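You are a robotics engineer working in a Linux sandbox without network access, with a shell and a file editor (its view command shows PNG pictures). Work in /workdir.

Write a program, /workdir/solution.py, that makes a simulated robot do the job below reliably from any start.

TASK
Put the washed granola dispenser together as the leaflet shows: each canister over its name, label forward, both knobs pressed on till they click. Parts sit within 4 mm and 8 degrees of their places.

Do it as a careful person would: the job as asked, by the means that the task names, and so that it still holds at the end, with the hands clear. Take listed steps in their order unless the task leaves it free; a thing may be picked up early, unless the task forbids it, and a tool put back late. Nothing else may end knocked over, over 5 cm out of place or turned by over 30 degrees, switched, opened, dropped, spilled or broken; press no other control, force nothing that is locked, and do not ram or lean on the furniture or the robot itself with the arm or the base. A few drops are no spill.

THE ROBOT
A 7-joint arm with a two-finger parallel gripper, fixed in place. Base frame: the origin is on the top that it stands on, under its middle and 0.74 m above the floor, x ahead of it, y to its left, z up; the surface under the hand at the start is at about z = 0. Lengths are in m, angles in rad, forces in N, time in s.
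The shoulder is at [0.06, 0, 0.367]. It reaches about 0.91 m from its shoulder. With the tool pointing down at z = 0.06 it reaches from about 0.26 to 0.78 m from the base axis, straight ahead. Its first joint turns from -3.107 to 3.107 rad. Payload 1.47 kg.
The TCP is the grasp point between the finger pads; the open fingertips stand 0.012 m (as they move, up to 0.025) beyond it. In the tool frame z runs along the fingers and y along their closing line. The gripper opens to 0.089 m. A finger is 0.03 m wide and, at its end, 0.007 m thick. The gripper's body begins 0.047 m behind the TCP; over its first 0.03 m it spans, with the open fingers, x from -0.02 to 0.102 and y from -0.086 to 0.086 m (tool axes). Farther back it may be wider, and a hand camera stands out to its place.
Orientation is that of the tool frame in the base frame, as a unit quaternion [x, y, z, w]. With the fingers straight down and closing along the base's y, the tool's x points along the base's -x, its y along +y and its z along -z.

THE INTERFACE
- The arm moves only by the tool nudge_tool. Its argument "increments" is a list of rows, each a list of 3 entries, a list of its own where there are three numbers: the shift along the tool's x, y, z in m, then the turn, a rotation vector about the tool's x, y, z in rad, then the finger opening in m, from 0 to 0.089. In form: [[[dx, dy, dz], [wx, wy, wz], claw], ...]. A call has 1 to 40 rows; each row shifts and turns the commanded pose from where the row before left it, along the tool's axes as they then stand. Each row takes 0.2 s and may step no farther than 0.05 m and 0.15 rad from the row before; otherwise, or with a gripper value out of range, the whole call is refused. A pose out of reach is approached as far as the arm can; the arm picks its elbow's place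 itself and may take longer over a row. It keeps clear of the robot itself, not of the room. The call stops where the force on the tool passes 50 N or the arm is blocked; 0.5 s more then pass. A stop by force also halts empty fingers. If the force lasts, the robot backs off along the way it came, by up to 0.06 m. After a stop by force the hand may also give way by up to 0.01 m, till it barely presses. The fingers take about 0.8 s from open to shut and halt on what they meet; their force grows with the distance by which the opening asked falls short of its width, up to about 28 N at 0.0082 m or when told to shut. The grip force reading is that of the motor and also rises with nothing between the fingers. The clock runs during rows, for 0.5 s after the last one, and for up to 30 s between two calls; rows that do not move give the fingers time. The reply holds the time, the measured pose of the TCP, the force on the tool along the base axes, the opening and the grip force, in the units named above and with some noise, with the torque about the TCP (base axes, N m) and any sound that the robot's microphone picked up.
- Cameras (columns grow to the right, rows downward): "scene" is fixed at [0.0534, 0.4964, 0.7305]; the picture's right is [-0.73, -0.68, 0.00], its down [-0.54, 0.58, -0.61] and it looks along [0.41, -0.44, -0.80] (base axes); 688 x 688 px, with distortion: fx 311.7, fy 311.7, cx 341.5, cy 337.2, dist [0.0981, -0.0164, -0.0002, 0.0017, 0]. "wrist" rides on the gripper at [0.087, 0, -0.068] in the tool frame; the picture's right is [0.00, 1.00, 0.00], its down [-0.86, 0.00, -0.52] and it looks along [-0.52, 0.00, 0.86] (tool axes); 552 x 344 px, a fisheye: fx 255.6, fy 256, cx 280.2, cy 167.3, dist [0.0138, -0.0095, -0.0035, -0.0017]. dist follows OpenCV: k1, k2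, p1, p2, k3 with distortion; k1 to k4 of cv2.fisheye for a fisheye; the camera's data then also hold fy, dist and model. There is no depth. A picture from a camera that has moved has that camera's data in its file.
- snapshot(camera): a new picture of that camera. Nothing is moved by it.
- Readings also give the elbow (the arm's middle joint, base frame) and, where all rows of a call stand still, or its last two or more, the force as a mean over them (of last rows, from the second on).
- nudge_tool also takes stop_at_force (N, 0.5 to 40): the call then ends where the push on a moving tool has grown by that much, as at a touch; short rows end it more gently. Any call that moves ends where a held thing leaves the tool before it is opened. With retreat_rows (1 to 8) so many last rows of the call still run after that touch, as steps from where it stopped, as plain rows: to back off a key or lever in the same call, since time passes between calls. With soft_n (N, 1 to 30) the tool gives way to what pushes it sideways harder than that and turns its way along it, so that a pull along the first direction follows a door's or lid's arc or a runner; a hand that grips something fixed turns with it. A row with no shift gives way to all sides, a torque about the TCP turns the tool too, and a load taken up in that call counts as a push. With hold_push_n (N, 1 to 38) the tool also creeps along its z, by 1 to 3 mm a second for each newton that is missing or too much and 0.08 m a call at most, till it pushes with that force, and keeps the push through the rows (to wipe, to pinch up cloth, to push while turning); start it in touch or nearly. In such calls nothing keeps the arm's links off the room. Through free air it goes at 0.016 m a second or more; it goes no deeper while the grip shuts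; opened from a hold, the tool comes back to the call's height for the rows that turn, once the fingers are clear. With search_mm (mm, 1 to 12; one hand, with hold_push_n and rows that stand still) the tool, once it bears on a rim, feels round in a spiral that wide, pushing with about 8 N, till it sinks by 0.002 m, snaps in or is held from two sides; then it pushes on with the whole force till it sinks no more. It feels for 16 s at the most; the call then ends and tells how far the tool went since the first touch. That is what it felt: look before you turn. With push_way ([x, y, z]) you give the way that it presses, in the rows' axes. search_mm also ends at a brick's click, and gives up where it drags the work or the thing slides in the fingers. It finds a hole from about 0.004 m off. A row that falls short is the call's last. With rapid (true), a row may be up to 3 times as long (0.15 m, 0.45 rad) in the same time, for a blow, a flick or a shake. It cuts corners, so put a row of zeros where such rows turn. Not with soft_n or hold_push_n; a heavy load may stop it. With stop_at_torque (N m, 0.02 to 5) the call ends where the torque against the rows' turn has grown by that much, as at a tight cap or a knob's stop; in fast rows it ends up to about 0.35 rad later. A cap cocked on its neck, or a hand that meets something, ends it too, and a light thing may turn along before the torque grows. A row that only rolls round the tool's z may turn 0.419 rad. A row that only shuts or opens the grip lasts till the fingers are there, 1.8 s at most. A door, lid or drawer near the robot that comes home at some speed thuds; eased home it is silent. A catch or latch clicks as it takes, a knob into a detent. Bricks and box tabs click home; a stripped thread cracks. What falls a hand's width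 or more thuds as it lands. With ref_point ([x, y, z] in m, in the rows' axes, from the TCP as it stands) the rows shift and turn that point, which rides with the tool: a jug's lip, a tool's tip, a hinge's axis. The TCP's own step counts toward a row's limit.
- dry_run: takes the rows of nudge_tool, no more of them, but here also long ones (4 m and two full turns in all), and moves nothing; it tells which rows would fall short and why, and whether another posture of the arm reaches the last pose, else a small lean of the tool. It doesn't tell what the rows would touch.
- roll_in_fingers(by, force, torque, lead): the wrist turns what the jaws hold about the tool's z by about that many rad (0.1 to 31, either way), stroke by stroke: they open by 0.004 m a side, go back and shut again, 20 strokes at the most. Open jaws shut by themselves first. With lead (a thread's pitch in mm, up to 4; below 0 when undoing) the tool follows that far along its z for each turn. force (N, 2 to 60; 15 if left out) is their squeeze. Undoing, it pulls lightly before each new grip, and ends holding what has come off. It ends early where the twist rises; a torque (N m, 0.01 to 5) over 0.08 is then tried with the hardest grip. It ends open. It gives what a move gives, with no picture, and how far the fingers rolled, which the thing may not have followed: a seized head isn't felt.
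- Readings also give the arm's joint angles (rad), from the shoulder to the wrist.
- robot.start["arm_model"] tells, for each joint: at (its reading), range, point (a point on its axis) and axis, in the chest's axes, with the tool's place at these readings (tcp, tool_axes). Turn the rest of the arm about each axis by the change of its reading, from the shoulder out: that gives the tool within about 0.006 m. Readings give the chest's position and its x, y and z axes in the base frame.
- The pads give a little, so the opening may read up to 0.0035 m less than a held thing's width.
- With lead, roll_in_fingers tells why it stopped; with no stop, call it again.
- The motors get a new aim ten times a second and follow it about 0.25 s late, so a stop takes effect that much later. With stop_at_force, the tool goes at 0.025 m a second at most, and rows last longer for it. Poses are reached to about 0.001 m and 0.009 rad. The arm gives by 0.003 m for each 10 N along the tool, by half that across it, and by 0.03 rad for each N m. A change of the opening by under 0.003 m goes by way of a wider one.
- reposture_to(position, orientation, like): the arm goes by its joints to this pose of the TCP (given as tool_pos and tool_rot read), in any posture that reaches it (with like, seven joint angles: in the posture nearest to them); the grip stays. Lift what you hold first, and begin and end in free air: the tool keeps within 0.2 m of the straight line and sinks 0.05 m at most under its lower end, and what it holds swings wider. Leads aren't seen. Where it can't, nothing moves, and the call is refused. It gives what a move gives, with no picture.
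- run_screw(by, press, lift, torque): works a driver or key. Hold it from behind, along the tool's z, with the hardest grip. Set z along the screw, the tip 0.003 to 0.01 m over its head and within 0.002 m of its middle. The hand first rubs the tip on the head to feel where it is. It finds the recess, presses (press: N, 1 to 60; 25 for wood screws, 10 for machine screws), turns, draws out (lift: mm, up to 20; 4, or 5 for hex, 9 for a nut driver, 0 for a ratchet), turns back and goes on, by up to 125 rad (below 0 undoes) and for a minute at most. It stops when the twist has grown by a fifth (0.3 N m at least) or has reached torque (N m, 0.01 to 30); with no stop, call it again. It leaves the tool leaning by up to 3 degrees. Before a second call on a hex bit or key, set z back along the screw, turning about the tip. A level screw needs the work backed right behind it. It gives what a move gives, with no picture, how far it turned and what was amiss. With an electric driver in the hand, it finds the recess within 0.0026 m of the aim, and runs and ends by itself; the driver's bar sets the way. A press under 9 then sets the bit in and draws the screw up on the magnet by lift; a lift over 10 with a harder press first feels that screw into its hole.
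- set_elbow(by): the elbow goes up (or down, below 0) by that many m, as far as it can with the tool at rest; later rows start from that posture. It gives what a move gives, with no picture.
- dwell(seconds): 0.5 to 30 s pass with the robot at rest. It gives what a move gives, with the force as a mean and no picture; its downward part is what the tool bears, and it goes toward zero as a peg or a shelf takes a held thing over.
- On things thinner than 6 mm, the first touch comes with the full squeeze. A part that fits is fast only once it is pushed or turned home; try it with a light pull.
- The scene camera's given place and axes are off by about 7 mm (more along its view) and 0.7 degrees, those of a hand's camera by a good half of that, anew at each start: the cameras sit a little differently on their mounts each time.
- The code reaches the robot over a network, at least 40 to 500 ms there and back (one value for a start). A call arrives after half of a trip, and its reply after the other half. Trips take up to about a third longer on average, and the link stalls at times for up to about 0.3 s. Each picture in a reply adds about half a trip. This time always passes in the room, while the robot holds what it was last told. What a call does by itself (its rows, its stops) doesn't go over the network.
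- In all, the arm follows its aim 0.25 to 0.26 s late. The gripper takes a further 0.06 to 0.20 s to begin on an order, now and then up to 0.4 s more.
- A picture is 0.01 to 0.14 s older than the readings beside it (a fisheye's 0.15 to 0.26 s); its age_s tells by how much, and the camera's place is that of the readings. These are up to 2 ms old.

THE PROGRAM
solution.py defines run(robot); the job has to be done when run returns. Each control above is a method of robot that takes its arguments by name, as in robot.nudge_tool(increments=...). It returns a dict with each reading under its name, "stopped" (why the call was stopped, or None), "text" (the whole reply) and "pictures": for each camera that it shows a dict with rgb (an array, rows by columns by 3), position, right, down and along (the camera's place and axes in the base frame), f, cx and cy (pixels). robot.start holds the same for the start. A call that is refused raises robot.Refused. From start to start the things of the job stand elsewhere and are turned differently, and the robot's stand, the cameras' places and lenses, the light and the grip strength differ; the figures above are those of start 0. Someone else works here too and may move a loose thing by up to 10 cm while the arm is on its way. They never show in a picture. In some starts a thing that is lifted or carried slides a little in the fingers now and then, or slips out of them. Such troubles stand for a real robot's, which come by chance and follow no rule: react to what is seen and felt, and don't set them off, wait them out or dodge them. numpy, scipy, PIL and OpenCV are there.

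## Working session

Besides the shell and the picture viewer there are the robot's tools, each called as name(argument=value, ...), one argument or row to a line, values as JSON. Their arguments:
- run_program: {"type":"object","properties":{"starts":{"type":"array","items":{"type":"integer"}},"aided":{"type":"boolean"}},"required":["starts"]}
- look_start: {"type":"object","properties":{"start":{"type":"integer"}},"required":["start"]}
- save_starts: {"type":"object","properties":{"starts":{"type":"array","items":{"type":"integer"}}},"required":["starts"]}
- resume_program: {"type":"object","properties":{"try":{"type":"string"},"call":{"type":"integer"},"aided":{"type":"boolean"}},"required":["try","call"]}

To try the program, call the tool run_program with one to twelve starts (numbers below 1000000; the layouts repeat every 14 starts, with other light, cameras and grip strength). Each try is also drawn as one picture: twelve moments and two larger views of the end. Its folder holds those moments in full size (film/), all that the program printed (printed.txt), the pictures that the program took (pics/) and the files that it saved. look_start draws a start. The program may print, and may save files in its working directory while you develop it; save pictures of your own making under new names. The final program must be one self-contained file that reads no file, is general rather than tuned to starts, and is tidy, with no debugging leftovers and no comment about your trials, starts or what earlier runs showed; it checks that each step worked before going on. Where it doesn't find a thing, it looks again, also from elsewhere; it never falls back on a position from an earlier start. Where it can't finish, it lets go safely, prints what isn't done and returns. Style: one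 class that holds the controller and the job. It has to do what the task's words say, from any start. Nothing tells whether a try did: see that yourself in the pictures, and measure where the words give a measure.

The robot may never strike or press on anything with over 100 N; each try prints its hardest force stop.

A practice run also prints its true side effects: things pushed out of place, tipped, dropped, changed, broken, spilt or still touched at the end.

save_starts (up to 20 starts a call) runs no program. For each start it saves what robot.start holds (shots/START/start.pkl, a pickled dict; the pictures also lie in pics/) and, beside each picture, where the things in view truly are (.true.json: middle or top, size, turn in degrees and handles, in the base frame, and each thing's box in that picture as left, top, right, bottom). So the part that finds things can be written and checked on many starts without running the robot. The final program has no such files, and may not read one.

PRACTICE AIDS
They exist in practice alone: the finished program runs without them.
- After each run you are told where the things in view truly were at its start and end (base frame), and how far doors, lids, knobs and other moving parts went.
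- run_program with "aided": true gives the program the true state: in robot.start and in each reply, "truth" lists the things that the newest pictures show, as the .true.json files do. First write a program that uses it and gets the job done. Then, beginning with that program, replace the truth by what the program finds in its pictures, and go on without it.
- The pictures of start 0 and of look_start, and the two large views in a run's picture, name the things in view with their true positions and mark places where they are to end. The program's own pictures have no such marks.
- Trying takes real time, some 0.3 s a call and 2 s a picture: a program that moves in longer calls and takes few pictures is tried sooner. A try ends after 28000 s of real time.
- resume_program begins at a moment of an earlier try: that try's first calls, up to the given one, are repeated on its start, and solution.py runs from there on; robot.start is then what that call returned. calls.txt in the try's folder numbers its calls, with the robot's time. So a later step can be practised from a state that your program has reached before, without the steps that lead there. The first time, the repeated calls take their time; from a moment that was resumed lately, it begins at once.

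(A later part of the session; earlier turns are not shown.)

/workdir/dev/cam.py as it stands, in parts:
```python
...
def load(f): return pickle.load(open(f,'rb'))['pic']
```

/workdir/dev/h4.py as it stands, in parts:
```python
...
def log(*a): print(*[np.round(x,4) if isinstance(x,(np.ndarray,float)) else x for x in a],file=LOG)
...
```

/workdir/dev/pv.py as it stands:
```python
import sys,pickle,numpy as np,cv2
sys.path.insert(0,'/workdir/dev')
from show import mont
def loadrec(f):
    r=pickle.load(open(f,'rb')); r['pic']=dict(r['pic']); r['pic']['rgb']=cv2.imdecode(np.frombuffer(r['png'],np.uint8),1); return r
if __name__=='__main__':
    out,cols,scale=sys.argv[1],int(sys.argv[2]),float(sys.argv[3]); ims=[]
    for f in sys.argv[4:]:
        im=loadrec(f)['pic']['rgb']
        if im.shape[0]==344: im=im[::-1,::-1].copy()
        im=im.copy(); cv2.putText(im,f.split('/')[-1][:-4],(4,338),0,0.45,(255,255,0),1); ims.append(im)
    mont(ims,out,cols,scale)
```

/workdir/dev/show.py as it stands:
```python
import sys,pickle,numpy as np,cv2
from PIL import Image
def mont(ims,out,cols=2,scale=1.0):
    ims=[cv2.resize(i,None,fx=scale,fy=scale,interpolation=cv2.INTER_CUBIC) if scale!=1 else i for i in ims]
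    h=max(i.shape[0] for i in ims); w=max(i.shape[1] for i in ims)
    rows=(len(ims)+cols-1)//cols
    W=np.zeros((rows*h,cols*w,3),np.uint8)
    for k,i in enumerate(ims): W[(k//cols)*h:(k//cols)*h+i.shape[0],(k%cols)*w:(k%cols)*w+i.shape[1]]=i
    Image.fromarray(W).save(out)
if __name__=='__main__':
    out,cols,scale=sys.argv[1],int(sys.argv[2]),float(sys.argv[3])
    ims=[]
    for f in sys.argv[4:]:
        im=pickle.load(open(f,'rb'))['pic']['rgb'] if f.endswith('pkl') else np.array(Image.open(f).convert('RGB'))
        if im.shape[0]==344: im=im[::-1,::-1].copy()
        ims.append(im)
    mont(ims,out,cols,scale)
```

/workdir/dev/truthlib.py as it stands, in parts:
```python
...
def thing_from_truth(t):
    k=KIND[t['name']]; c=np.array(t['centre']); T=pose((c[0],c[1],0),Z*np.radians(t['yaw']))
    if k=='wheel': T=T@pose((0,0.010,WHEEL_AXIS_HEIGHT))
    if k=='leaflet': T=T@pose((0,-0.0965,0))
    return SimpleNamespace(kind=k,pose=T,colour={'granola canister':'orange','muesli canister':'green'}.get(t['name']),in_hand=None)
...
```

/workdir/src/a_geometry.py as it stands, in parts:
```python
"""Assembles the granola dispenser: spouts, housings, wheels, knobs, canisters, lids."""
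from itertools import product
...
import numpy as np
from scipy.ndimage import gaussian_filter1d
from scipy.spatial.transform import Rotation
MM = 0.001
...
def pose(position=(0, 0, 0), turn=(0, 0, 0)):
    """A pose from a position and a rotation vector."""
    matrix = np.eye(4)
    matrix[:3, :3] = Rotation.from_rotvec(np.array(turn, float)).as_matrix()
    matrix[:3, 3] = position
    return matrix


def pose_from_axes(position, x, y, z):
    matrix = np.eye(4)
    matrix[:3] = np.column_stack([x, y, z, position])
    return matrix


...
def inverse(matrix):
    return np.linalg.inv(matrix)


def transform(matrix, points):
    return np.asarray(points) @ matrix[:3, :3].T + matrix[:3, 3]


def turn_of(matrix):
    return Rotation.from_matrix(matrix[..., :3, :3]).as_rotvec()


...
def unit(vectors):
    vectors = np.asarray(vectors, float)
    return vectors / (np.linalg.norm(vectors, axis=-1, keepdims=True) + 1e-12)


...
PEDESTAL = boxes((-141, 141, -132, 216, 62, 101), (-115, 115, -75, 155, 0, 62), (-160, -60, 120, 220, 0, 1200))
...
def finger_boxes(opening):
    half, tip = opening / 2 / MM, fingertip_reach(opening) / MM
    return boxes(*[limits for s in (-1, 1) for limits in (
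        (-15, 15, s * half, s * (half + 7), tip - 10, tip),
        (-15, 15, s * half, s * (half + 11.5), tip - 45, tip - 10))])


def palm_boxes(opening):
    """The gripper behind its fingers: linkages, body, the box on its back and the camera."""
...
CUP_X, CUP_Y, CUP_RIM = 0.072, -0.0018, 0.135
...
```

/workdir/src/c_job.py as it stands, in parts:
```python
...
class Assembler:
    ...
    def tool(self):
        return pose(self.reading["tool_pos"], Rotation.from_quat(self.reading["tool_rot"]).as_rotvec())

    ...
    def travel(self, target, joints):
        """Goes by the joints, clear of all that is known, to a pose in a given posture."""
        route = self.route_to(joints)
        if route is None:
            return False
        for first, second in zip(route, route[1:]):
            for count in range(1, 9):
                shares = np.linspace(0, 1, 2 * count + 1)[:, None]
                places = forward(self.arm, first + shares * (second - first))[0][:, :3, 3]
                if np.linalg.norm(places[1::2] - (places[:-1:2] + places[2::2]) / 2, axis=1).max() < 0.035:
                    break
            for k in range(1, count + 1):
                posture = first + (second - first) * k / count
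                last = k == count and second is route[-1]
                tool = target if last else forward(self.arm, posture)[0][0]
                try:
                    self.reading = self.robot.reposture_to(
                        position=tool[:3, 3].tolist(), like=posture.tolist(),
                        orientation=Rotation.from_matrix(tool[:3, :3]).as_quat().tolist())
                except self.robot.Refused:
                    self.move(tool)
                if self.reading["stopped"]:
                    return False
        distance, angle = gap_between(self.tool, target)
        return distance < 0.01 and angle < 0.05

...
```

View /workdir/v/a.png

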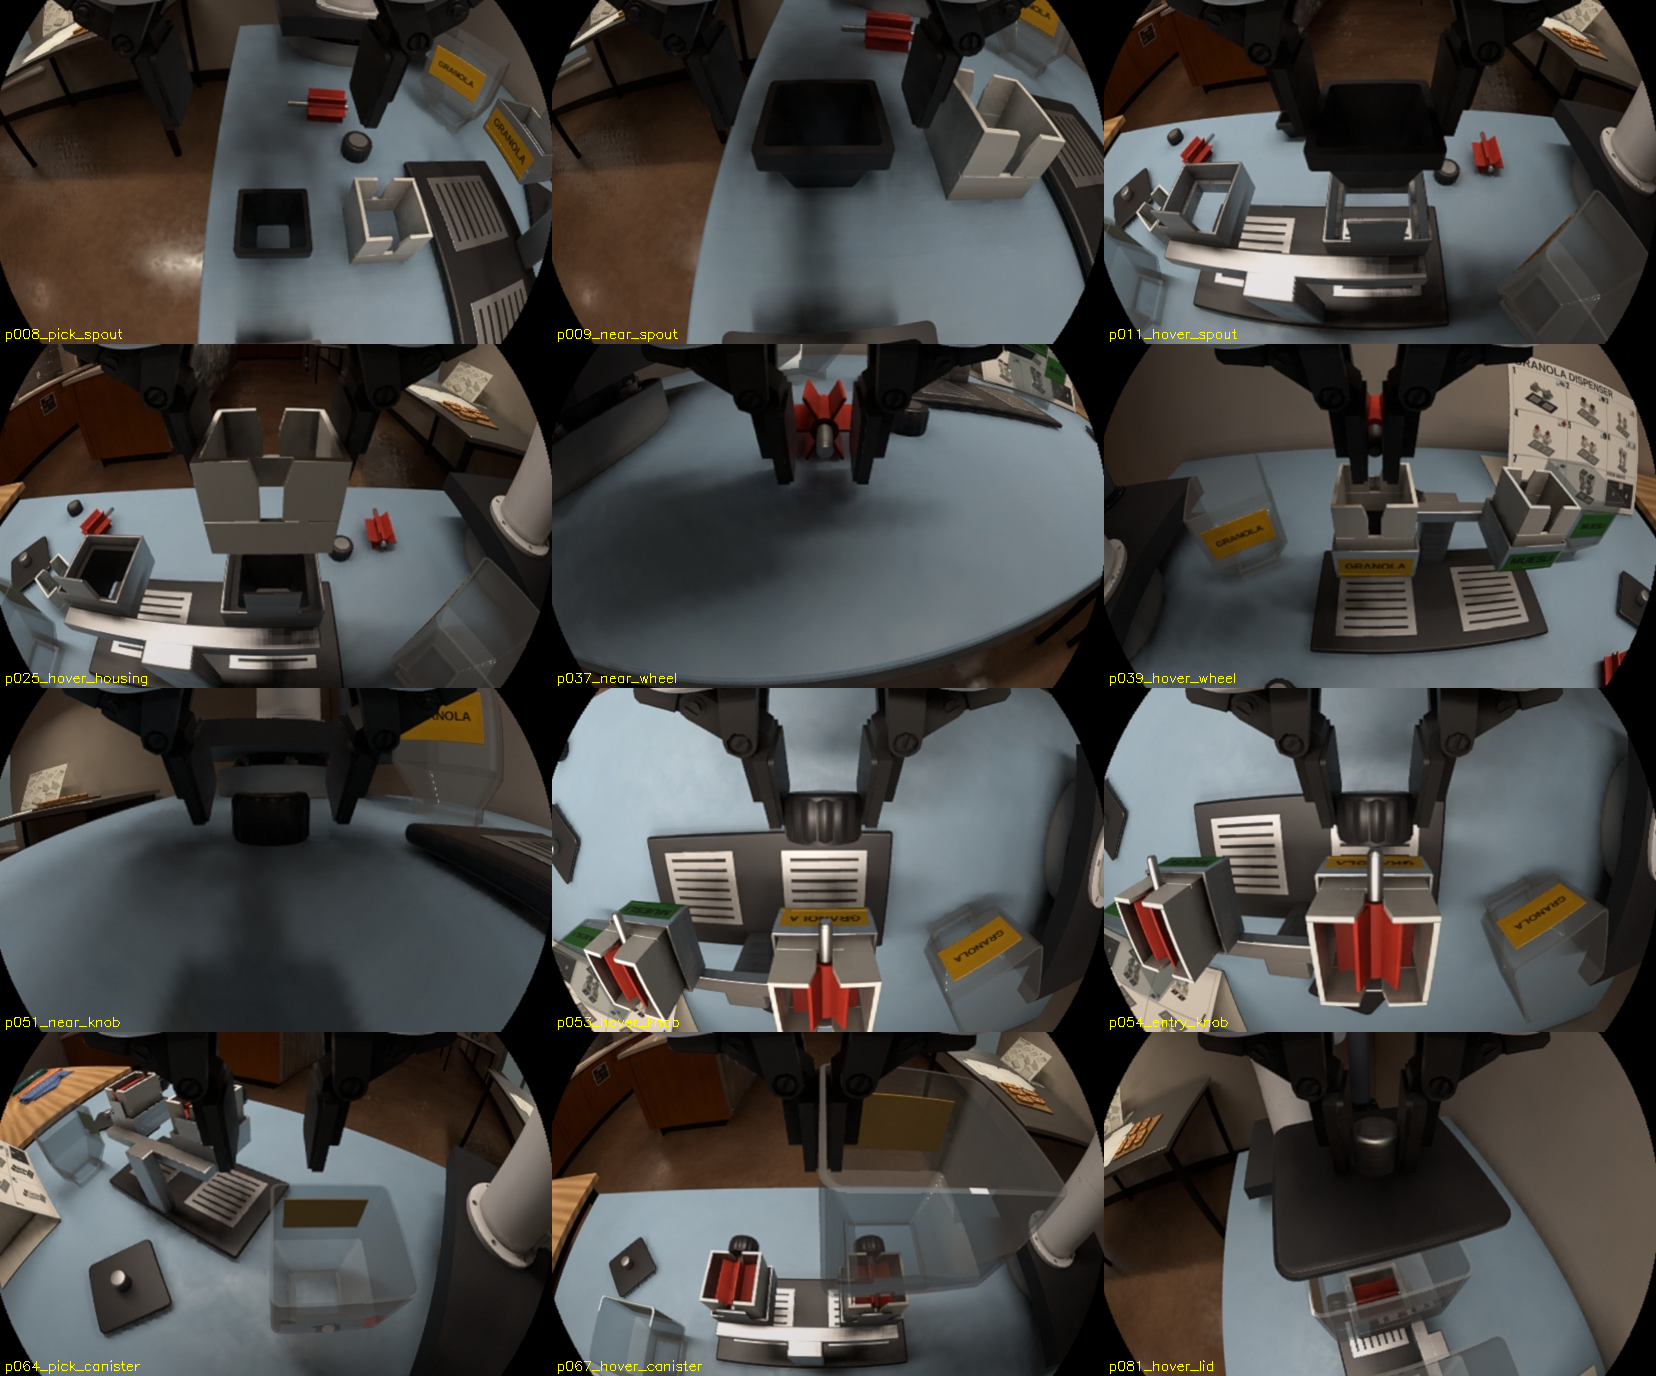

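```bash
cd /workdir
cat > src/b_vision.py <<'E'


# ---------------------------------------------------------------- how the things look

def ring(half_x, half_y, z, corner=0.0, centre=(0, 0), steps=4):
    """Corners of a level rectangle in mm, rounded by the radius `corner`."""
    points = []
    for k, (sx, sy) in enumerate(((1, 1), (-1, 1), (-1, -1), (1, -1))):
        for angle in (k + np.linspace(0, 1, steps + 1 if corner else 1)) * np.pi / 2:
            points.append([centre[0] + sx * (half_x - corner) + corner * np.cos(angle),
                           centre[1] + sy * (half_y - corner) + corner * np.sin(angle), z])
    return np.array(points)


def square(half, z, corner=0.0):
    return ring(half, half, z, corner)


def disc(radius, z):
    return ring(radius, radius, z, radius, steps=6)


def block(*limits):
    return np.array(list(product(*np.reshape(limits, (3, 2)))), float)


def turned(points, axis, angle):
    return transform(pose(turn=axis * angle), points)


def walls(*levels):
    """The four walls of a square tube with levels (inner half, outer half, height)."""
    wall = [[half, side * half, z] for inner, outer, z in levels for half in (inner, outer) for side in (-1, 1)]
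    return [turned(wall, Z, k * np.pi / 2) for k in range(4)]


def upright(half_x, y, low, high):
    """Corners of a rectangle that faces the front."""
    return np.array([[-half_x, y, low], [half_x, y, low], [half_x, y, high], [-half_x, y, high]], float)


def planes_of(corners):
    return np.unique(ConvexHull(corners).equations.round(6), axis=0)


def stacked(solids):
    """The planes of convex solids as one array, and where each solid's planes begin."""
    return np.concatenate(solids), np.cumsum([0] + [len(planes) for planes in solids[:-1]])


def make_model(solids, marks=(), shade=(), colours=(), clear=False, spacing=3.0):
    """Edge points of a thing made of convex solids (given by their corners, in mm).

    `marks` are printed outlines with the way they face, `shade` are solids that only hide,
    and `colours` are points with the colour seen there. A clear thing hides nothing."""
    lines = [(a, b, way, way) for outline, way in marks for a, b in zip(outline, np.roll(outline, 1, axis=0))]
    for corners in solids:
        hull = ConvexHull(corners)
        for k, neighbours in enumerate(hull.neighbors):
            for other in neighbours[neighbours > k]:
                if hull.equations[k, :3] @ hull.equations[other, :3] < 0.999:
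                    a, b = hull.points[np.intersect1d(hull.simplices[k], hull.simplices[other])]
                    lines.append((a, b, hull.equations[k, :3], hull.equations[other, :3]))
    samples = [(a + (b - a) * (k + 0.5) / count, unit(b - a), first, second) for a, b, first, second in lines
               for count in [round(np.linalg.norm(b - a) / spacing + 0.05)] for k in range(count)]
    points, tangents, first, second = np.array(samples, float).transpose(1, 0, 2)
    bend = (first * second).sum(axis=1)
    printed, smooth = bend > 0.9995, (bend > 0.9) & (bend <= 0.9995)
    planes, starts = stacked([planes_of(corners) for corners in (*solids, *shade)])
    out = unit(first + second)
    angles = np.linspace(0, 2 * np.pi, 16, endpoint=False)[:, None, None] + 0.1
    around = points + 0.3 * (np.cos(angles) * out + np.sin(angles) * np.cross(out, tangents))
    buried = (np.maximum.reduceat(around @ planes[:, :3].T + planes[:, 3], starts, axis=2) < 0).any(axis=2)
    share = buried.mean(axis=0)
    keep = printed | np.where(smooth, ~buried[0], (np.abs(share - 0.5) > 0.04) & (share < 0.9))
    return SimpleNamespace(
        points=points[keep] * MM, tangents=tangents[keep], faces=np.stack([first, second], 1)[keep],
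        smooth=smooth[keep], clear=clear, corners=np.concatenate(solids) * MM,
        solids=[planes_of(corners * MM) for corners in (shade if clear else (*solids, *shade))],
        colours=[(name, np.array(places, float) * MM) for name, places in colours])


def make_models(d):
    stand = [np.vstack([ring(144.5, 73, 0, 8), ring(144.5, 73, d.bh, 8)])]
    marks, shade = [], [block(-17, 17, 35, 66, 0, 122), block(-98, 98, 32, 52, 106, 122)]
    for x in (-72, 72):
        cup = [*walls((d.ci, d.co, d.cb), (d.ci, d.co, 135)), *walls((26, d.ci, d.cb), (26, d.ci, d.cl)),
               block(-16, 16, d.ty, d.co, 135, 160)]
        stand += [corners + (x, CUP_Y / MM, 0) for corners in cup]
        shade.append(block(x - 45, x + 45, -53.5, 38.4, 10, 13.5))
        marks += [(ring(45, 46, 13.6, centre=(x, -7.5)), Z), (upright(30, -35.6, 102, 127.5) + X * x, -Y)]
        marks += [(ring(35, d.sw, 13.6, centre=(x, 12 * k - 43.3)), Z) for k in range(7)]
    housing = [block(s * 26, s * 29, -29, 29, 0, 50) for s in (-1, 1)]
    for t in (-1, 1):
        housing.append(block(-26, 26, t * 26, t * 29, 0, d.h0))
        for s in (-1, 1):
            housing.append(block(s * d.hs, s * 26, t * 26, t * 29, d.h0, d.h1))
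            housing.append(np.vstack([block(s * d.hs, s * 26, t * 26, t * 29, d.h1, d.h1),
                                      block(s * d.ht, s * 26, t * 26, t * 29, 50, 50)]))
    vane = block(4, d.wr, -d.wl, d.wl, -d.wt, d.wt)
    shaft = np.vstack([disc(3.5, z) for z in (-d.ws, d.wb)])
    wheel = [turned(vane, Y, k * np.pi / 3) for k in range(6)] + [turned(shaft, X, -np.pi / 2)]
    hub = turned(np.vstack([disc(d.wh, -d.wl), disc(d.wh, d.wl)]), X, np.pi / 2)
    label = upright(40, -d.kw - 0.3, 70, 115)
    return {
        "stand": make_model(stand, marks, shade, spacing=5),
        "leaflet": make_model([np.array([[x, y, z] for x in (-d.lw, d.lw) for y, z in
                                         ((0, 0), (d.ly, d.lz), (d.ld, 0))])], spacing=12),
        "spout": make_model([*walls((d.si, 29, d.sf), (d.si, 29, 38)),
                             *walls((d.sb - d.st, d.sb, 0), (d.si, d.si + d.st, d.sf))],
                            colours=[("dark", square(24, 33)), ("dark", square(18, 15))]),
        "housing": make_model(housing, colours=[("grey", square(27, 25)), ("grey", square(27, 42))]),
        "wheel": make_model(wheel, shade=[hub], colours=[("red", ring(8, 16, 0)), ("red", [[0, 0, 0]])]),
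        "knob": make_model([np.vstack([disc(d.nr, 0), disc(d.nr, d.nz)]),
                            np.vstack([disc(d.nc, d.nz), disc(d.nc, 21)])], colours=[("dark", disc(14, 7)[::3])]),
        "canister": make_model([np.vstack([square(d.kw, d.kf, d.kr), square(d.kw, 135, d.kr)]),
                                np.vstack([square(d.kw, d.kf, d.kr), square(d.kh, d.kz, d.kr2)]),
                                np.vstack([square(d.kn, 0, 0), square(d.kn, d.kc, 0)])],
                               [(label, -Y), (square(d.ki, 135, d.kr - 2), Z)], clear=True,
                               colours=[("label", upright(25, -52, 82, 103))], spacing=5),
        "lid": make_model([np.vstack([square(d.dw, d.d0, d.dr), square(d.dw, d.d1, d.dr)]),
                           np.vstack([square(d.dp, 0, d.dr - 2), square(d.dp, d.d0, d.dr - 2)]),
                           np.vstack([disc(d.dk, d.d1), disc(d.dk, d.dz)])],
                          colours=[("dark", square(40, 8)), ("dark", turned(square(28, 8), Z, np.pi / 4))]),
    }


DIMS = dict(bh=10.5, ci=31.2, co=33.7, cb=102, cl=114.3, ty=31.5, sw=2, h0=21.4, h1=37, hs=4.5, ht=8, wr=22, wl=24, wt=1,
            ws=49.3, wb=29.5, wh=6, kw=52, kf=48, kr=6, kh=27, kz=14, kr2=2, kn=32.2, kc=12.7, ki=50, lw=210, ly=77, lz=265, ld=193,
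            si=24.4, sf=28.4, sb=15.5, st=2, nr=17.5, nz=18, nc=11, dw=52.5, d0=7.5, d1=11, dr=7, dp=49, dk=11, dz=30)
MODELS = make_models(SimpleNamespace(**DIMS))


# ---------------------------------------------------------------- pictures

FIELD = 1.03
DIRECTIONS = 8


def camera_pose(picture):
    return pose_from_axes(picture["position"], unit(picture["right"]), unit(picture["down"]), unit(picture["along"]))


def contrast_weight(contrast):
    """From 0 for grain to 1 for a clear edge; `contrast` is the relative change for each pixel."""
    contrast = np.maximum(contrast - 0.008, 0)
    return contrast / (contrast + 0.02)


def edge_maps(rgb):
    """For each direction, how near each pixel is to an edge that runs square to it."""
    image = np.log(cv2.GaussianBlur(rgb, (0, 0), 0.8) + 20)
    dx, dy = (cv2.Sobel(image, cv2.CV_32F, *order, scale=1 / 8) for order in ((1, 0), (0, 1)))
    angles = np.arange(DIRECTIONS) * np.pi / DIRECTIONS
    slopes = [np.sqrt(((dx * float(np.cos(a)) + dy * float(np.sin(a))) ** 2).mean(axis=2)) for a in angles]
    maps = []
    for k, angle in enumerate(angles):
        line = np.zeros((3, 3), np.uint8)
        column, row = round(np.cos(angle)), round(np.sin(angle))
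        line[1 + row, 1 + column] = line[1 - row, 1 - column] = 1
        crest = slopes[k] >= cv2.dilate(slopes[k], line)
        thin = crest * contrast_weight(slopes[k] - 1.3 * slopes[k - DIRECTIONS // 2])
        maps.append(np.max([share * cv2.dilate(thin, cv2.getStructuringElement(cv2.MORPH_ELLIPSE, (size, size)))
                            for size, share in ((1, 1), (3, 0.9), (5, 0.65), (7, 0.3))], axis=0))
    return np.array(maps, np.float32)


def make_view(picture, tool, opening, mount_error):
    rgb = picture["rgb"].astype(np.float32)
    hand = np.concatenate([finger_boxes(opening), palm_boxes(opening)[:4]]) + np.array([[-1.5], [1.5]]) * MM
    return SimpleNamespace(
        rgb=rgb, edges=edge_maps(rgb), given=camera_pose(picture), camera=camera_pose(picture) @ mount_error,
        focal=np.array([picture["f"], picture["fy"]], np.float32), dist=[float(k) for k in picture["dist"]],
        centre=np.array([picture["cx"], picture["cy"]], np.float32), tool=tool, hand=box_solids(hand), colours={})


def box_solids(solids):
    return [np.column_stack([np.vstack([np.eye(3), -np.eye(3)]), np.concatenate([-high, low])])
            for low, high in solids]


def pixels_of(view, local):
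    """Pixels of points in the camera's frame, and whether they are in the picture."""
    radius = np.sqrt(local[..., 0] ** 2 + local[..., 1] ** 2) + 1e-9
    angle = np.minimum(np.arctan2(radius, local[..., 2]), 1.3)
    squared, (k1, k2, k3, k4) = angle ** 2, view.dist[:4]
    scale = angle * (1 + squared * (k1 + squared * (k2 + squared * (k3 + squared * k4)))) / radius
    pixels = local[..., :2] * scale[..., None] * view.focal + view.centre
    rows, columns = view.rgb.shape[:2]
    return pixels, ((angle < FIELD) & (np.abs(pixels[..., 0] - columns / 2) < columns / 2 - 4)
                    & (np.abs(pixels[..., 1] - rows / 2) < rows / 2 - 4))


def project(view, points):
    return pixels_of(view, transform(inverse(view.camera), points))


def hidden(points, eye, place, solids):
    """Which points are hidden from the eye by convex solids that stand at a pose."""
    if not len(solids) or not len(points):
        return np.zeros(len(points), bool)
    planes, starts = stacked(solids)
    points, eye = transform(inverse(place), points), transform(inverse(place), eye)
    outside = points @ planes[:, :3].T + planes[:, 3] + 0.15 * MM
    rate = unit(eye - points) @ planes[:, :3].T + 1e-12
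    reach = -outside / rate
    enter = np.maximum(np.maximum.reduceat(np.where(rate < 0, reach, -np.inf), starts, axis=1), 0)
    leave = np.minimum.reduceat(np.where(rate > 0, reach, np.inf), starts, axis=1)
    return ((leave > enter) & (enter < np.linalg.norm(eye - points, axis=1, keepdims=True))).any(axis=1)


def in_sight(view, points, others):
    """Which points the picture shows, past the hand, the robot's foot and other things."""
    seen = project(view, points)[1]
    screens = [(view.tool, view.hand), (np.eye(4), box_solids(PEDESTAL))]
    for place, solids in screens + [(thing.pose, MODELS[thing.kind].solids) for thing in others]:
        seen[seen] = ~hidden(points[seen], view.camera[:3, 3], place, solids)
    return seen


def facing(model, eyes, chosen=slice(None)):
    """Which edge points can show as edges from eyes given in the thing's frame."""
    toward = eyes[..., None, :] - model.points[chosen]
    first, second = ((toward * model.faces[chosen, k]).sum(axis=-1) > 0 for k in (0, 1))
    return np.where(model.smooth[chosen], first != second, first | second | model.clear)


def visible_edges(view, kind, place, others):
    """Indices of the edge points of a thing that a picture shows."""
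    model, eye = MODELS[kind], view.camera[:3, 3]
    chosen = np.flatnonzero(facing(model, transform(inverse(place), eye)))
    points = transform(place, model.points[chosen])
    clear = (points[:, 2] > -0.002) & ~hidden(points, eye, place, model.solids)
    return chosen[clear][in_sight(view, points[clear], others)]


def edge_scores(view, kind, places, chosen):
    """For many poses: the summed evidence of the chosen edge points, and how many could show."""
    model = MODELS[kind]
    local = (inverse(view.camera) @ places).astype(np.float32)
    axes, origins = local[:, :3, :3], local[:, None, :3, 3]
    points = model.points[chosen].astype(np.float32) @ axes.transpose(0, 2, 1) + origins
    pixels, inside = pixels_of(view, points)
    along = pixels_of(view, points + (model.tangents[chosen] * MM).astype(np.float32) @ axes.transpose(0, 2, 1))[0]
    along -= pixels
    direction = np.rint(np.arctan2(along[..., 0], -along[..., 1]) * DIRECTIONS / np.pi).astype(int) % DIRECTIONS
    shown = inside & facing(model, -(origins @ axes)[:, 0], chosen)
    column, row = np.moveaxis(np.rint(pixels * inside[..., None]).astype(int), -1, 0)
    return (view.edges[direction, row, column] * shown).sum(axis=1), shown.sum(axis=1)


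def nearest_edges(view, pixels, normals, reach):
    """How far along each normal the likeliest edge lies, in pixels, and its weight."""
    steps = np.arange(-reach - 2.5, reach + 2.6, 0.25)
    profile = 0
    for side in (-1, 0, 1):
        grid = pixels[:, None] + steps[:, None] * normals[:, None] + side * (normals[:, None, ::-1] * (1, -1))
        profile = profile + cv2.remap(view.rgb, grid.astype(np.float32), None, cv2.INTER_CUBIC) / 3
    slope = 4 * np.sqrt((gaussian_filter1d(profile, 2.5, axis=1, order=1) ** 2).mean(axis=2))
    weight = contrast_weight(slope / (profile.mean(axis=2) + 20))
    crest = (slope > np.roll(slope, 1, axis=1)) & (slope >= np.roll(slope, -1, axis=1)) & (np.abs(steps) <= reach)
    best = np.clip((crest * weight * np.exp(-(steps / reach) ** 2)).argmax(axis=1), 1, len(steps) - 2)
    each = np.arange(len(best))
    before, top, after = (slope[each, best + k] for k in (-1, 0, 1))
    fraction = np.clip(0.5 * (before - after) / np.minimum(before - 2 * top + after, -1e-9), -0.5, 0.5)
    return steps[best] + 0.25 * fraction, weight[each, best] * crest[each, best]


def freedom(axes, shifts, turns, pivot):
    """Likely small motions, as twists: shifts along and turns about the columns of `axes` through a pivot."""
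    axes = np.asarray(axes)[:3, :3].T
    return np.vstack([np.hstack([np.reshape(shifts, (-1, 1)) * axes, np.zeros((3, 3))]),
                      np.reshape(turns, (-1, 1)) * np.hstack([np.cross(pivot, axes), axes])])


def twisted(twists):
    """The motions (4 x 4) of twists."""
    generators = np.zeros(np.shape(twists)[:-1] + (4, 4))
    generators[..., :3, 3] = twists[..., :3]
    generators[..., :3, :3] = np.cross(np.eye(3), twists[..., None, 3:])
    motion = term = np.eye(4)
    for k in range(1, 10):
        term = term @ generators / k
        motion = motion + term
    return motion


def refine(views, things, freedoms, others=(), camera_freedom=None, reaches=(3, 2.5, 2, 1.5, 1.5)):
    """Moves things within their freedoms till their edges meet those in the pictures.

    Each thing gets its new pose, a score from 0 to 1 and the number of its edge points that
    were in sight. With `camera_freedom` the camera's seat is fitted too, and its change returned."""
    bases = [*freedoms, np.zeros((6, 6)) if camera_freedom is None else camera_freedom]
    starts, cameras = [thing.pose for thing in things], [view.camera for view in views]
    amounts = np.zeros((len(bases), 6))
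    for turn, reach in enumerate(reaches):
        if turn in (0, 2):
            chosen = [[visible_edges(view, thing.kind, thing.pose, [t for t in (*things, *others) if t is not thing])
                       for view in views] for thing in things]
        rows, offsets, weights = [np.zeros((0, amounts.size))], [[]], [[]]
        for k, thing in enumerate(things):
            model, evidence = MODELS[thing.kind], 0
            for view, indices in zip(views, chosen[k]):
                if len(indices) < 4:
                    continue
                points = transform(thing.pose, model.points[indices])
                pixels = project(view, points)[0]
                slopes = np.stack([project(view, points + 1e-5 * axis)[0] - pixels for axis in np.eye(3)], 2) / 1e-5
                along = (slopes @ (model.tangents[indices] @ thing.pose[:3, :3].T)[..., None])[..., 0]
                normals = unit(along[:, ::-1] * (1, -1))
                offset, weight = nearest_edges(view, pixels, normals, reach)
                pull = (normals[:, None] @ slopes)[:, 0]
                row = np.zeros((len(indices), len(bases), 6))
                row[:, k] = np.hstack([pull, np.cross(points, pull)]) @ bases[k].T
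                pull, points = pull @ view.camera[:3, :3], transform(inverse(view.camera), points)
                row[:, -1] = -np.hstack([pull, np.cross(points, pull)]) @ bases[-1].T
                rows.append(row.reshape(len(row), -1))
                offsets.append(offset)
                weights.append(weight)
                evidence += (weight * np.exp(-0.5 * offset ** 2)).sum()
            thing.seen = sum(len(indices) for indices in chosen[k])
            thing.score = evidence / (thing.seen + 10)
        rows, offsets, weights = np.concatenate(rows), np.concatenate(offsets), np.concatenate(weights)
        step = np.zeros(amounts.size)
        for _ in range(4):
            trust = weights / (1 + ((offsets - rows @ step) / (0.3 * reach)) ** 2)
            step = np.linalg.solve(rows.T * trust @ rows + np.eye(amounts.size),
                                   rows.T @ (trust * offsets) - amounts.ravel())
        amounts += step.reshape(amounts.shape)
        motions = [twisted(amount @ basis) for amount, basis in zip(amounts, bases)]
        for thing, start, motion in zip(things, starts, motions):
            thing.pose = motion @ start
        for view, camera in zip(views, cameras):
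            view.camera = camera @ motions[-1]
    return motions[-1]
E
sed -i 's/^from scipy.ndimage import gaussian_filter1d/from scipy.ndimage import gaussian_filter1d\nfrom scipy.spatial import ConvexHull/' src/a_geometry.py
cat > dev/build.sh <<'E'
#!/bin/bash
cd /workdir; cat src/a_geometry.py src/b_vision.py src/c_job.py dev/truthlib.py > dev/lib.py
E
chmod +x dev/build.sh; cat > dev/vt.py <<'E'
import sys,glob,time,os
sys.path.insert(0,'/workdir/dev')
import lib
from lib import *
from pv import loadrec
from show import mont
np.set_printoptions(precision=2,suppress=True,linewidth=170)
def rview(f,err=np.eye(4)):
    r=loadrec(f); v=make_view(r['pic'],r['tool'],r['opening'],err); v.rec=r; v.name=f; return v
def draw(v,things,others=(),centre=None,size=None,out=550,gam=0.6):
    im=(255*(v.rgb/255)**gam).astype(np.uint8)
    if centre is None: s=out/552; uv=np.array([275.5,171.5]); shape=(out,int(out*344/552))
    else: uv=project(v,np.array([centre]))[0][0]; s=out/(size/np.linalg.norm(centre-v.camera[:3,3])*255); shape=(out,out)
    M=np.array([[-s,0,shape[0]/2+s*uv[0]],[0,-s,shape[1]/2+s*uv[1]]]); im=cv2.warpAffine(im,M,shape,flags=cv2.INTER_CUBIC)
    for t in things:
        i=visible_edges(v,t.kind,t.pose,[o for o in (*things,*others) if o is not t])
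        for u in project(v,transform(t.pose,lib.MODELS[t.kind].points[i]))[0]@M[:,:2].T+M[:,2]: cv2.circle(im,tuple(np.round(u*4).astype(int)),5 if centre is not None else 2,(255,0,255),-1,cv2.LINE_AA,2)
    return im
def truth_things(views):
    T={}
    for v in views:
        for t in v.rec['truth']: T[(t['name'],tuple(np.round(t['centre'],2)))]=t
    out=[]
    for t in T.values():
        n=thing_from_truth(t)
        if not any(o.kind==n.kind and np.linalg.norm(o.pose[:3,3]-n.pose[:3,3])<0.01 for o in out): out.append(n)
    return out
def flat(t,s=0.003,a=0.05): return freedom(np.eye(3),(s,s,0),(0,0,a),t.pose[:3,3])
CAMF=freedom(np.eye(3),[0.004]*3,[0.008]*3,np.zeros(3))
def survey_views(d,err=np.eye(4)): return [rview(f,err) for f in sorted(glob.glob(d+'/p00[0-7]_[os][vu]*.pkl'))]
E
dev/build.sh; cat > dev/t.py <<'E'
from vt import *
print({k:(len(m.points),sum(map(len,m.solids))) for k,m in MODELS.items()})
HE={}
for d in sorted(glob.glob('/workdir/runs/01[12]_start*')):
    t0=time.time(); V=survey_views(d)
    if len(V)<5: continue
    th=[t for t in truth_things(V) if t.kind!='leaflet']; P=[t.pose.copy() for t in th]
    e=refine(V,th,[flat(t,0.0001,0.002) for t in th],camera_freedom=CAMF,reaches=(6,5,4,3,2))
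    e=e@refine(V,th,[flat(t) for t in th],camera_freedom=CAMF); HE[d]=e
    print(d[-2:],e[:3,3]*1000,turn_of(e)*1000,'err',np.array([1000*np.linalg.norm(t.pose[:3,3]-p[:3,3]) for t,p in zip(th,P)]).max().round(2),{t.kind[:3]:round(float(t.score),2) for t in th},round(time.time()-t0,1))
pickle.dump(HE,open('/workdir/dev/he.pkl','wb'))
E
cd dev; python t.py
```

```text
{'stand': (1908, 154), 'leaflet': (231, 5), 'spout': (716, 48), 'housing': (506, 72), 'wheel': (564, 88), 'knob': (312, 52), 'canister': (1074, 0), 'lid': (808, 70)}
14 [ 2.7   2.11 -2.49] [-0.5   4.29 -2.43] err 2.45 {'spo': 0.61, 'hou': 0.76, 'whe': 0.74, 'can': 0.59, 'lid': 0.8, 'kno': 0.81, 'sta': 0.8} 9.4
15 [1.35 3.5  6.06] [ 5.71 -1.23 -1.96] err 1.44 {'spo': 0.61, 'hou': 0.74, 'whe': 0.77, 'can': 0.56, 'lid': 0.78, 'kno': 0.79, 'sta': 0.8} 7.8
16 [0.28 4.08 9.06] [ 1.28 -5.91 -0.24] err 1.0 {'spo': 0.57, 'hou': 0.66, 'whe': 0.74, 'can': 0.53, 'lid': 0.76, 'kno': 0.76, 'sta': 0.8} 8.3
17 [ 0.94 -0.21  0.79] [2.49 5.52 0.91] err 0.9 {'spo': 0.59, 'hou': 0.77, 'whe': 0.78, 'can': 0.57, 'lid': 0.8, 'kno': 0.81, 'sta': 0.82} 8.1
18 [ 1.18 -0.59 -2.51] [9.15 5.13 6.41] err 1.19 {'spo': 0.64, 'hou': 0.74, 'whe': 0.79, 'can': 0.59, 'lid': 0.83, 'kno': 0.82, 'sta': 0.83} 6.9
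19 [-0.64 -1.86 -2.5 ] [-0.1  -0.23  4.97] err 1.2 {'spo': 0.56, 'hou': 0.68, 'whe': 0.71, 'can': 0.49, 'lid': 0.79, 'kno': 0.75, 'sta': 0.76} 7.9
20 [-2.15  1.62  0.83] [ 1.83 -0.27 -1.87] err 1.43 {'spo': 0.59, 'hou': 0.7, 'whe': 0.75, 'can': 0.53, 'lid': 0.78, 'kno': 0.74, 'sta': 0.78} 7.7
21 [0.27 0.78 6.64] [-3.04  3.11  0.73] err 2.02 {'spo': 0.56, 'hou': 0.68, 'whe': 0.76, 'can': 0.56, 'lid': 0.71, 'kno': 0.78, 'sta': 0.79} 7.9
22 [ 3.34 -3.74  4.24] [ 0.69 -0.27  0.31] err 1.23 {'spo': 0.57, 'hou': 0.69, 'whe': 0.73, 'can': 0.57, 'lid': 0.79, 'kno': 0.78, 'sta': 0.78} 10.7
23 [ 1.26 -2.89 -4.22] [-0.31  0.88  2.2 ] err 1.53 {'spo': 0.53, 'hou': 0.67, 'whe': 0.73, 'can': 0.48, 'lid': 0.68, 'kno': 0.77, 'sta': 0.77} 8.6
24 [ 1.26 -0.72 -0.43] [3.63 0.22 5.49] err 1.68 {'spo': 0.58, 'hou': 0.74, 'whe': 0.73, 'can': 0.5, 'lid': 0.8, 'kno': 0.8, 'sta': 0.8} 7.0
25 [-0.53 -0.02  4.3 ] [ 2.75 10.23  0.68] err 2.11 {'spo': 0.49, 'hou': 0.65, 'whe': 0.68, 'can': 0.5, 'lid': 0.8, 'kno': 0.77, 'sta': 0.75} 8.3
26 [-0.22  6.63 -1.07] [ 3.54 -0.5  -1.77] err 1.85 {'spo': 0.5, 'hou': 0.58, 'whe': 0.64, 'can': 0.51, 'lid': 0.67, 'kno': 0.73, 'sta': 0.72} 8.1
27 [  2.6    0.48 -12.6 ] [5.97 7.13 0.09] err 2.26 {'spo': 0.41, 'hou': 0.56, 'whe': 0.74, 'can': 0.47, 'lid': 0.77, 'kno': 0.72, 'sta': 0.7} 6.5
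31 [-0.47 -2.   -2.24] [-5.   -5.52 -1.45] err 1.71 {'spo': 0.61, 'hou': 0.77, 'whe': 0.8, 'can': 0.59, 'lid': 0.83, 'kno': 0.81, 'sta': 0.83} 7.1
32 [-3.08 -3.49 -0.22] [-1.39 10.13  2.29] err 1.31 {'spo': 0.6, 'hou': 0.73, 'whe': 0.78, 'can': 0.6, 'lid': 0.81, 'kno': 0.84, 'sta': 0.82} 8.4
```

```bash
cd /workdir/dev; export OMP_NUM_THREADS=1 OPENBLAS_NUM_THREADS=1; cat > t.py <<'E'
from vt import *
HE=pickle.load(open('he.pkl','rb')); ims=[]
for kind,dd,tag,n,size in [('spout',32,'near',0,.09),('housing',32,'near',0,.1),('wheel',32,'pick',0,.1),('knob',32,'pick',1,.06),('canister',32,'pick',0,.22),('lid',32,'pick',0,.15),('knob',22,'near',1,.06),('wheel',31,'near',1,.1),('lid',22,'near',0,.15)]:
    d='/workdir/runs/012_start%d'%dd
    v=rview(sorted(glob.glob(d+f'/*{tag}_{kind}*'))[n],HE[d]); th=truth_things([v])
    t=min([t for t in th if t.kind==kind],key=lambda t:np.linalg.norm(t.pose[:3,3]-v.tool[:3,3]))
    refine([v],[t],[freedom(np.eye(3),(.002,.002,.001),(0,0,.03),t.pose[:3,3])],reaches=(5,4,3,2,2)); print(kind,t.score,t.seen,t.pose[2,3])
    ims.append(draw(v,[t],centre=transform(t.pose,MODELS[kind].corners.mean(0)),size=size,out=520))
mont(ims,'../v/a.png',3)
E
python t.py
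```

```text
spout 0.5230274210677414 353 0.00040197955100897
housing 0.7135351251660557 298 0.0007502008564338886
wheel 0.6869877313578494 202 0.01865181376945684
knob 0.6928343222900015 120 0.001070925438826132
canister 0.5343469451199117 498 -0.0015944316615323203
lid 0.7688720117079622 221 0.0006296781239449561
knob 0.6548147477988846 72 0.00024974774330713696
wheel 0.5281661665425038 194 0.022530205971842562
lid 0.48213439203842745 249 0.0009020024942949127
```

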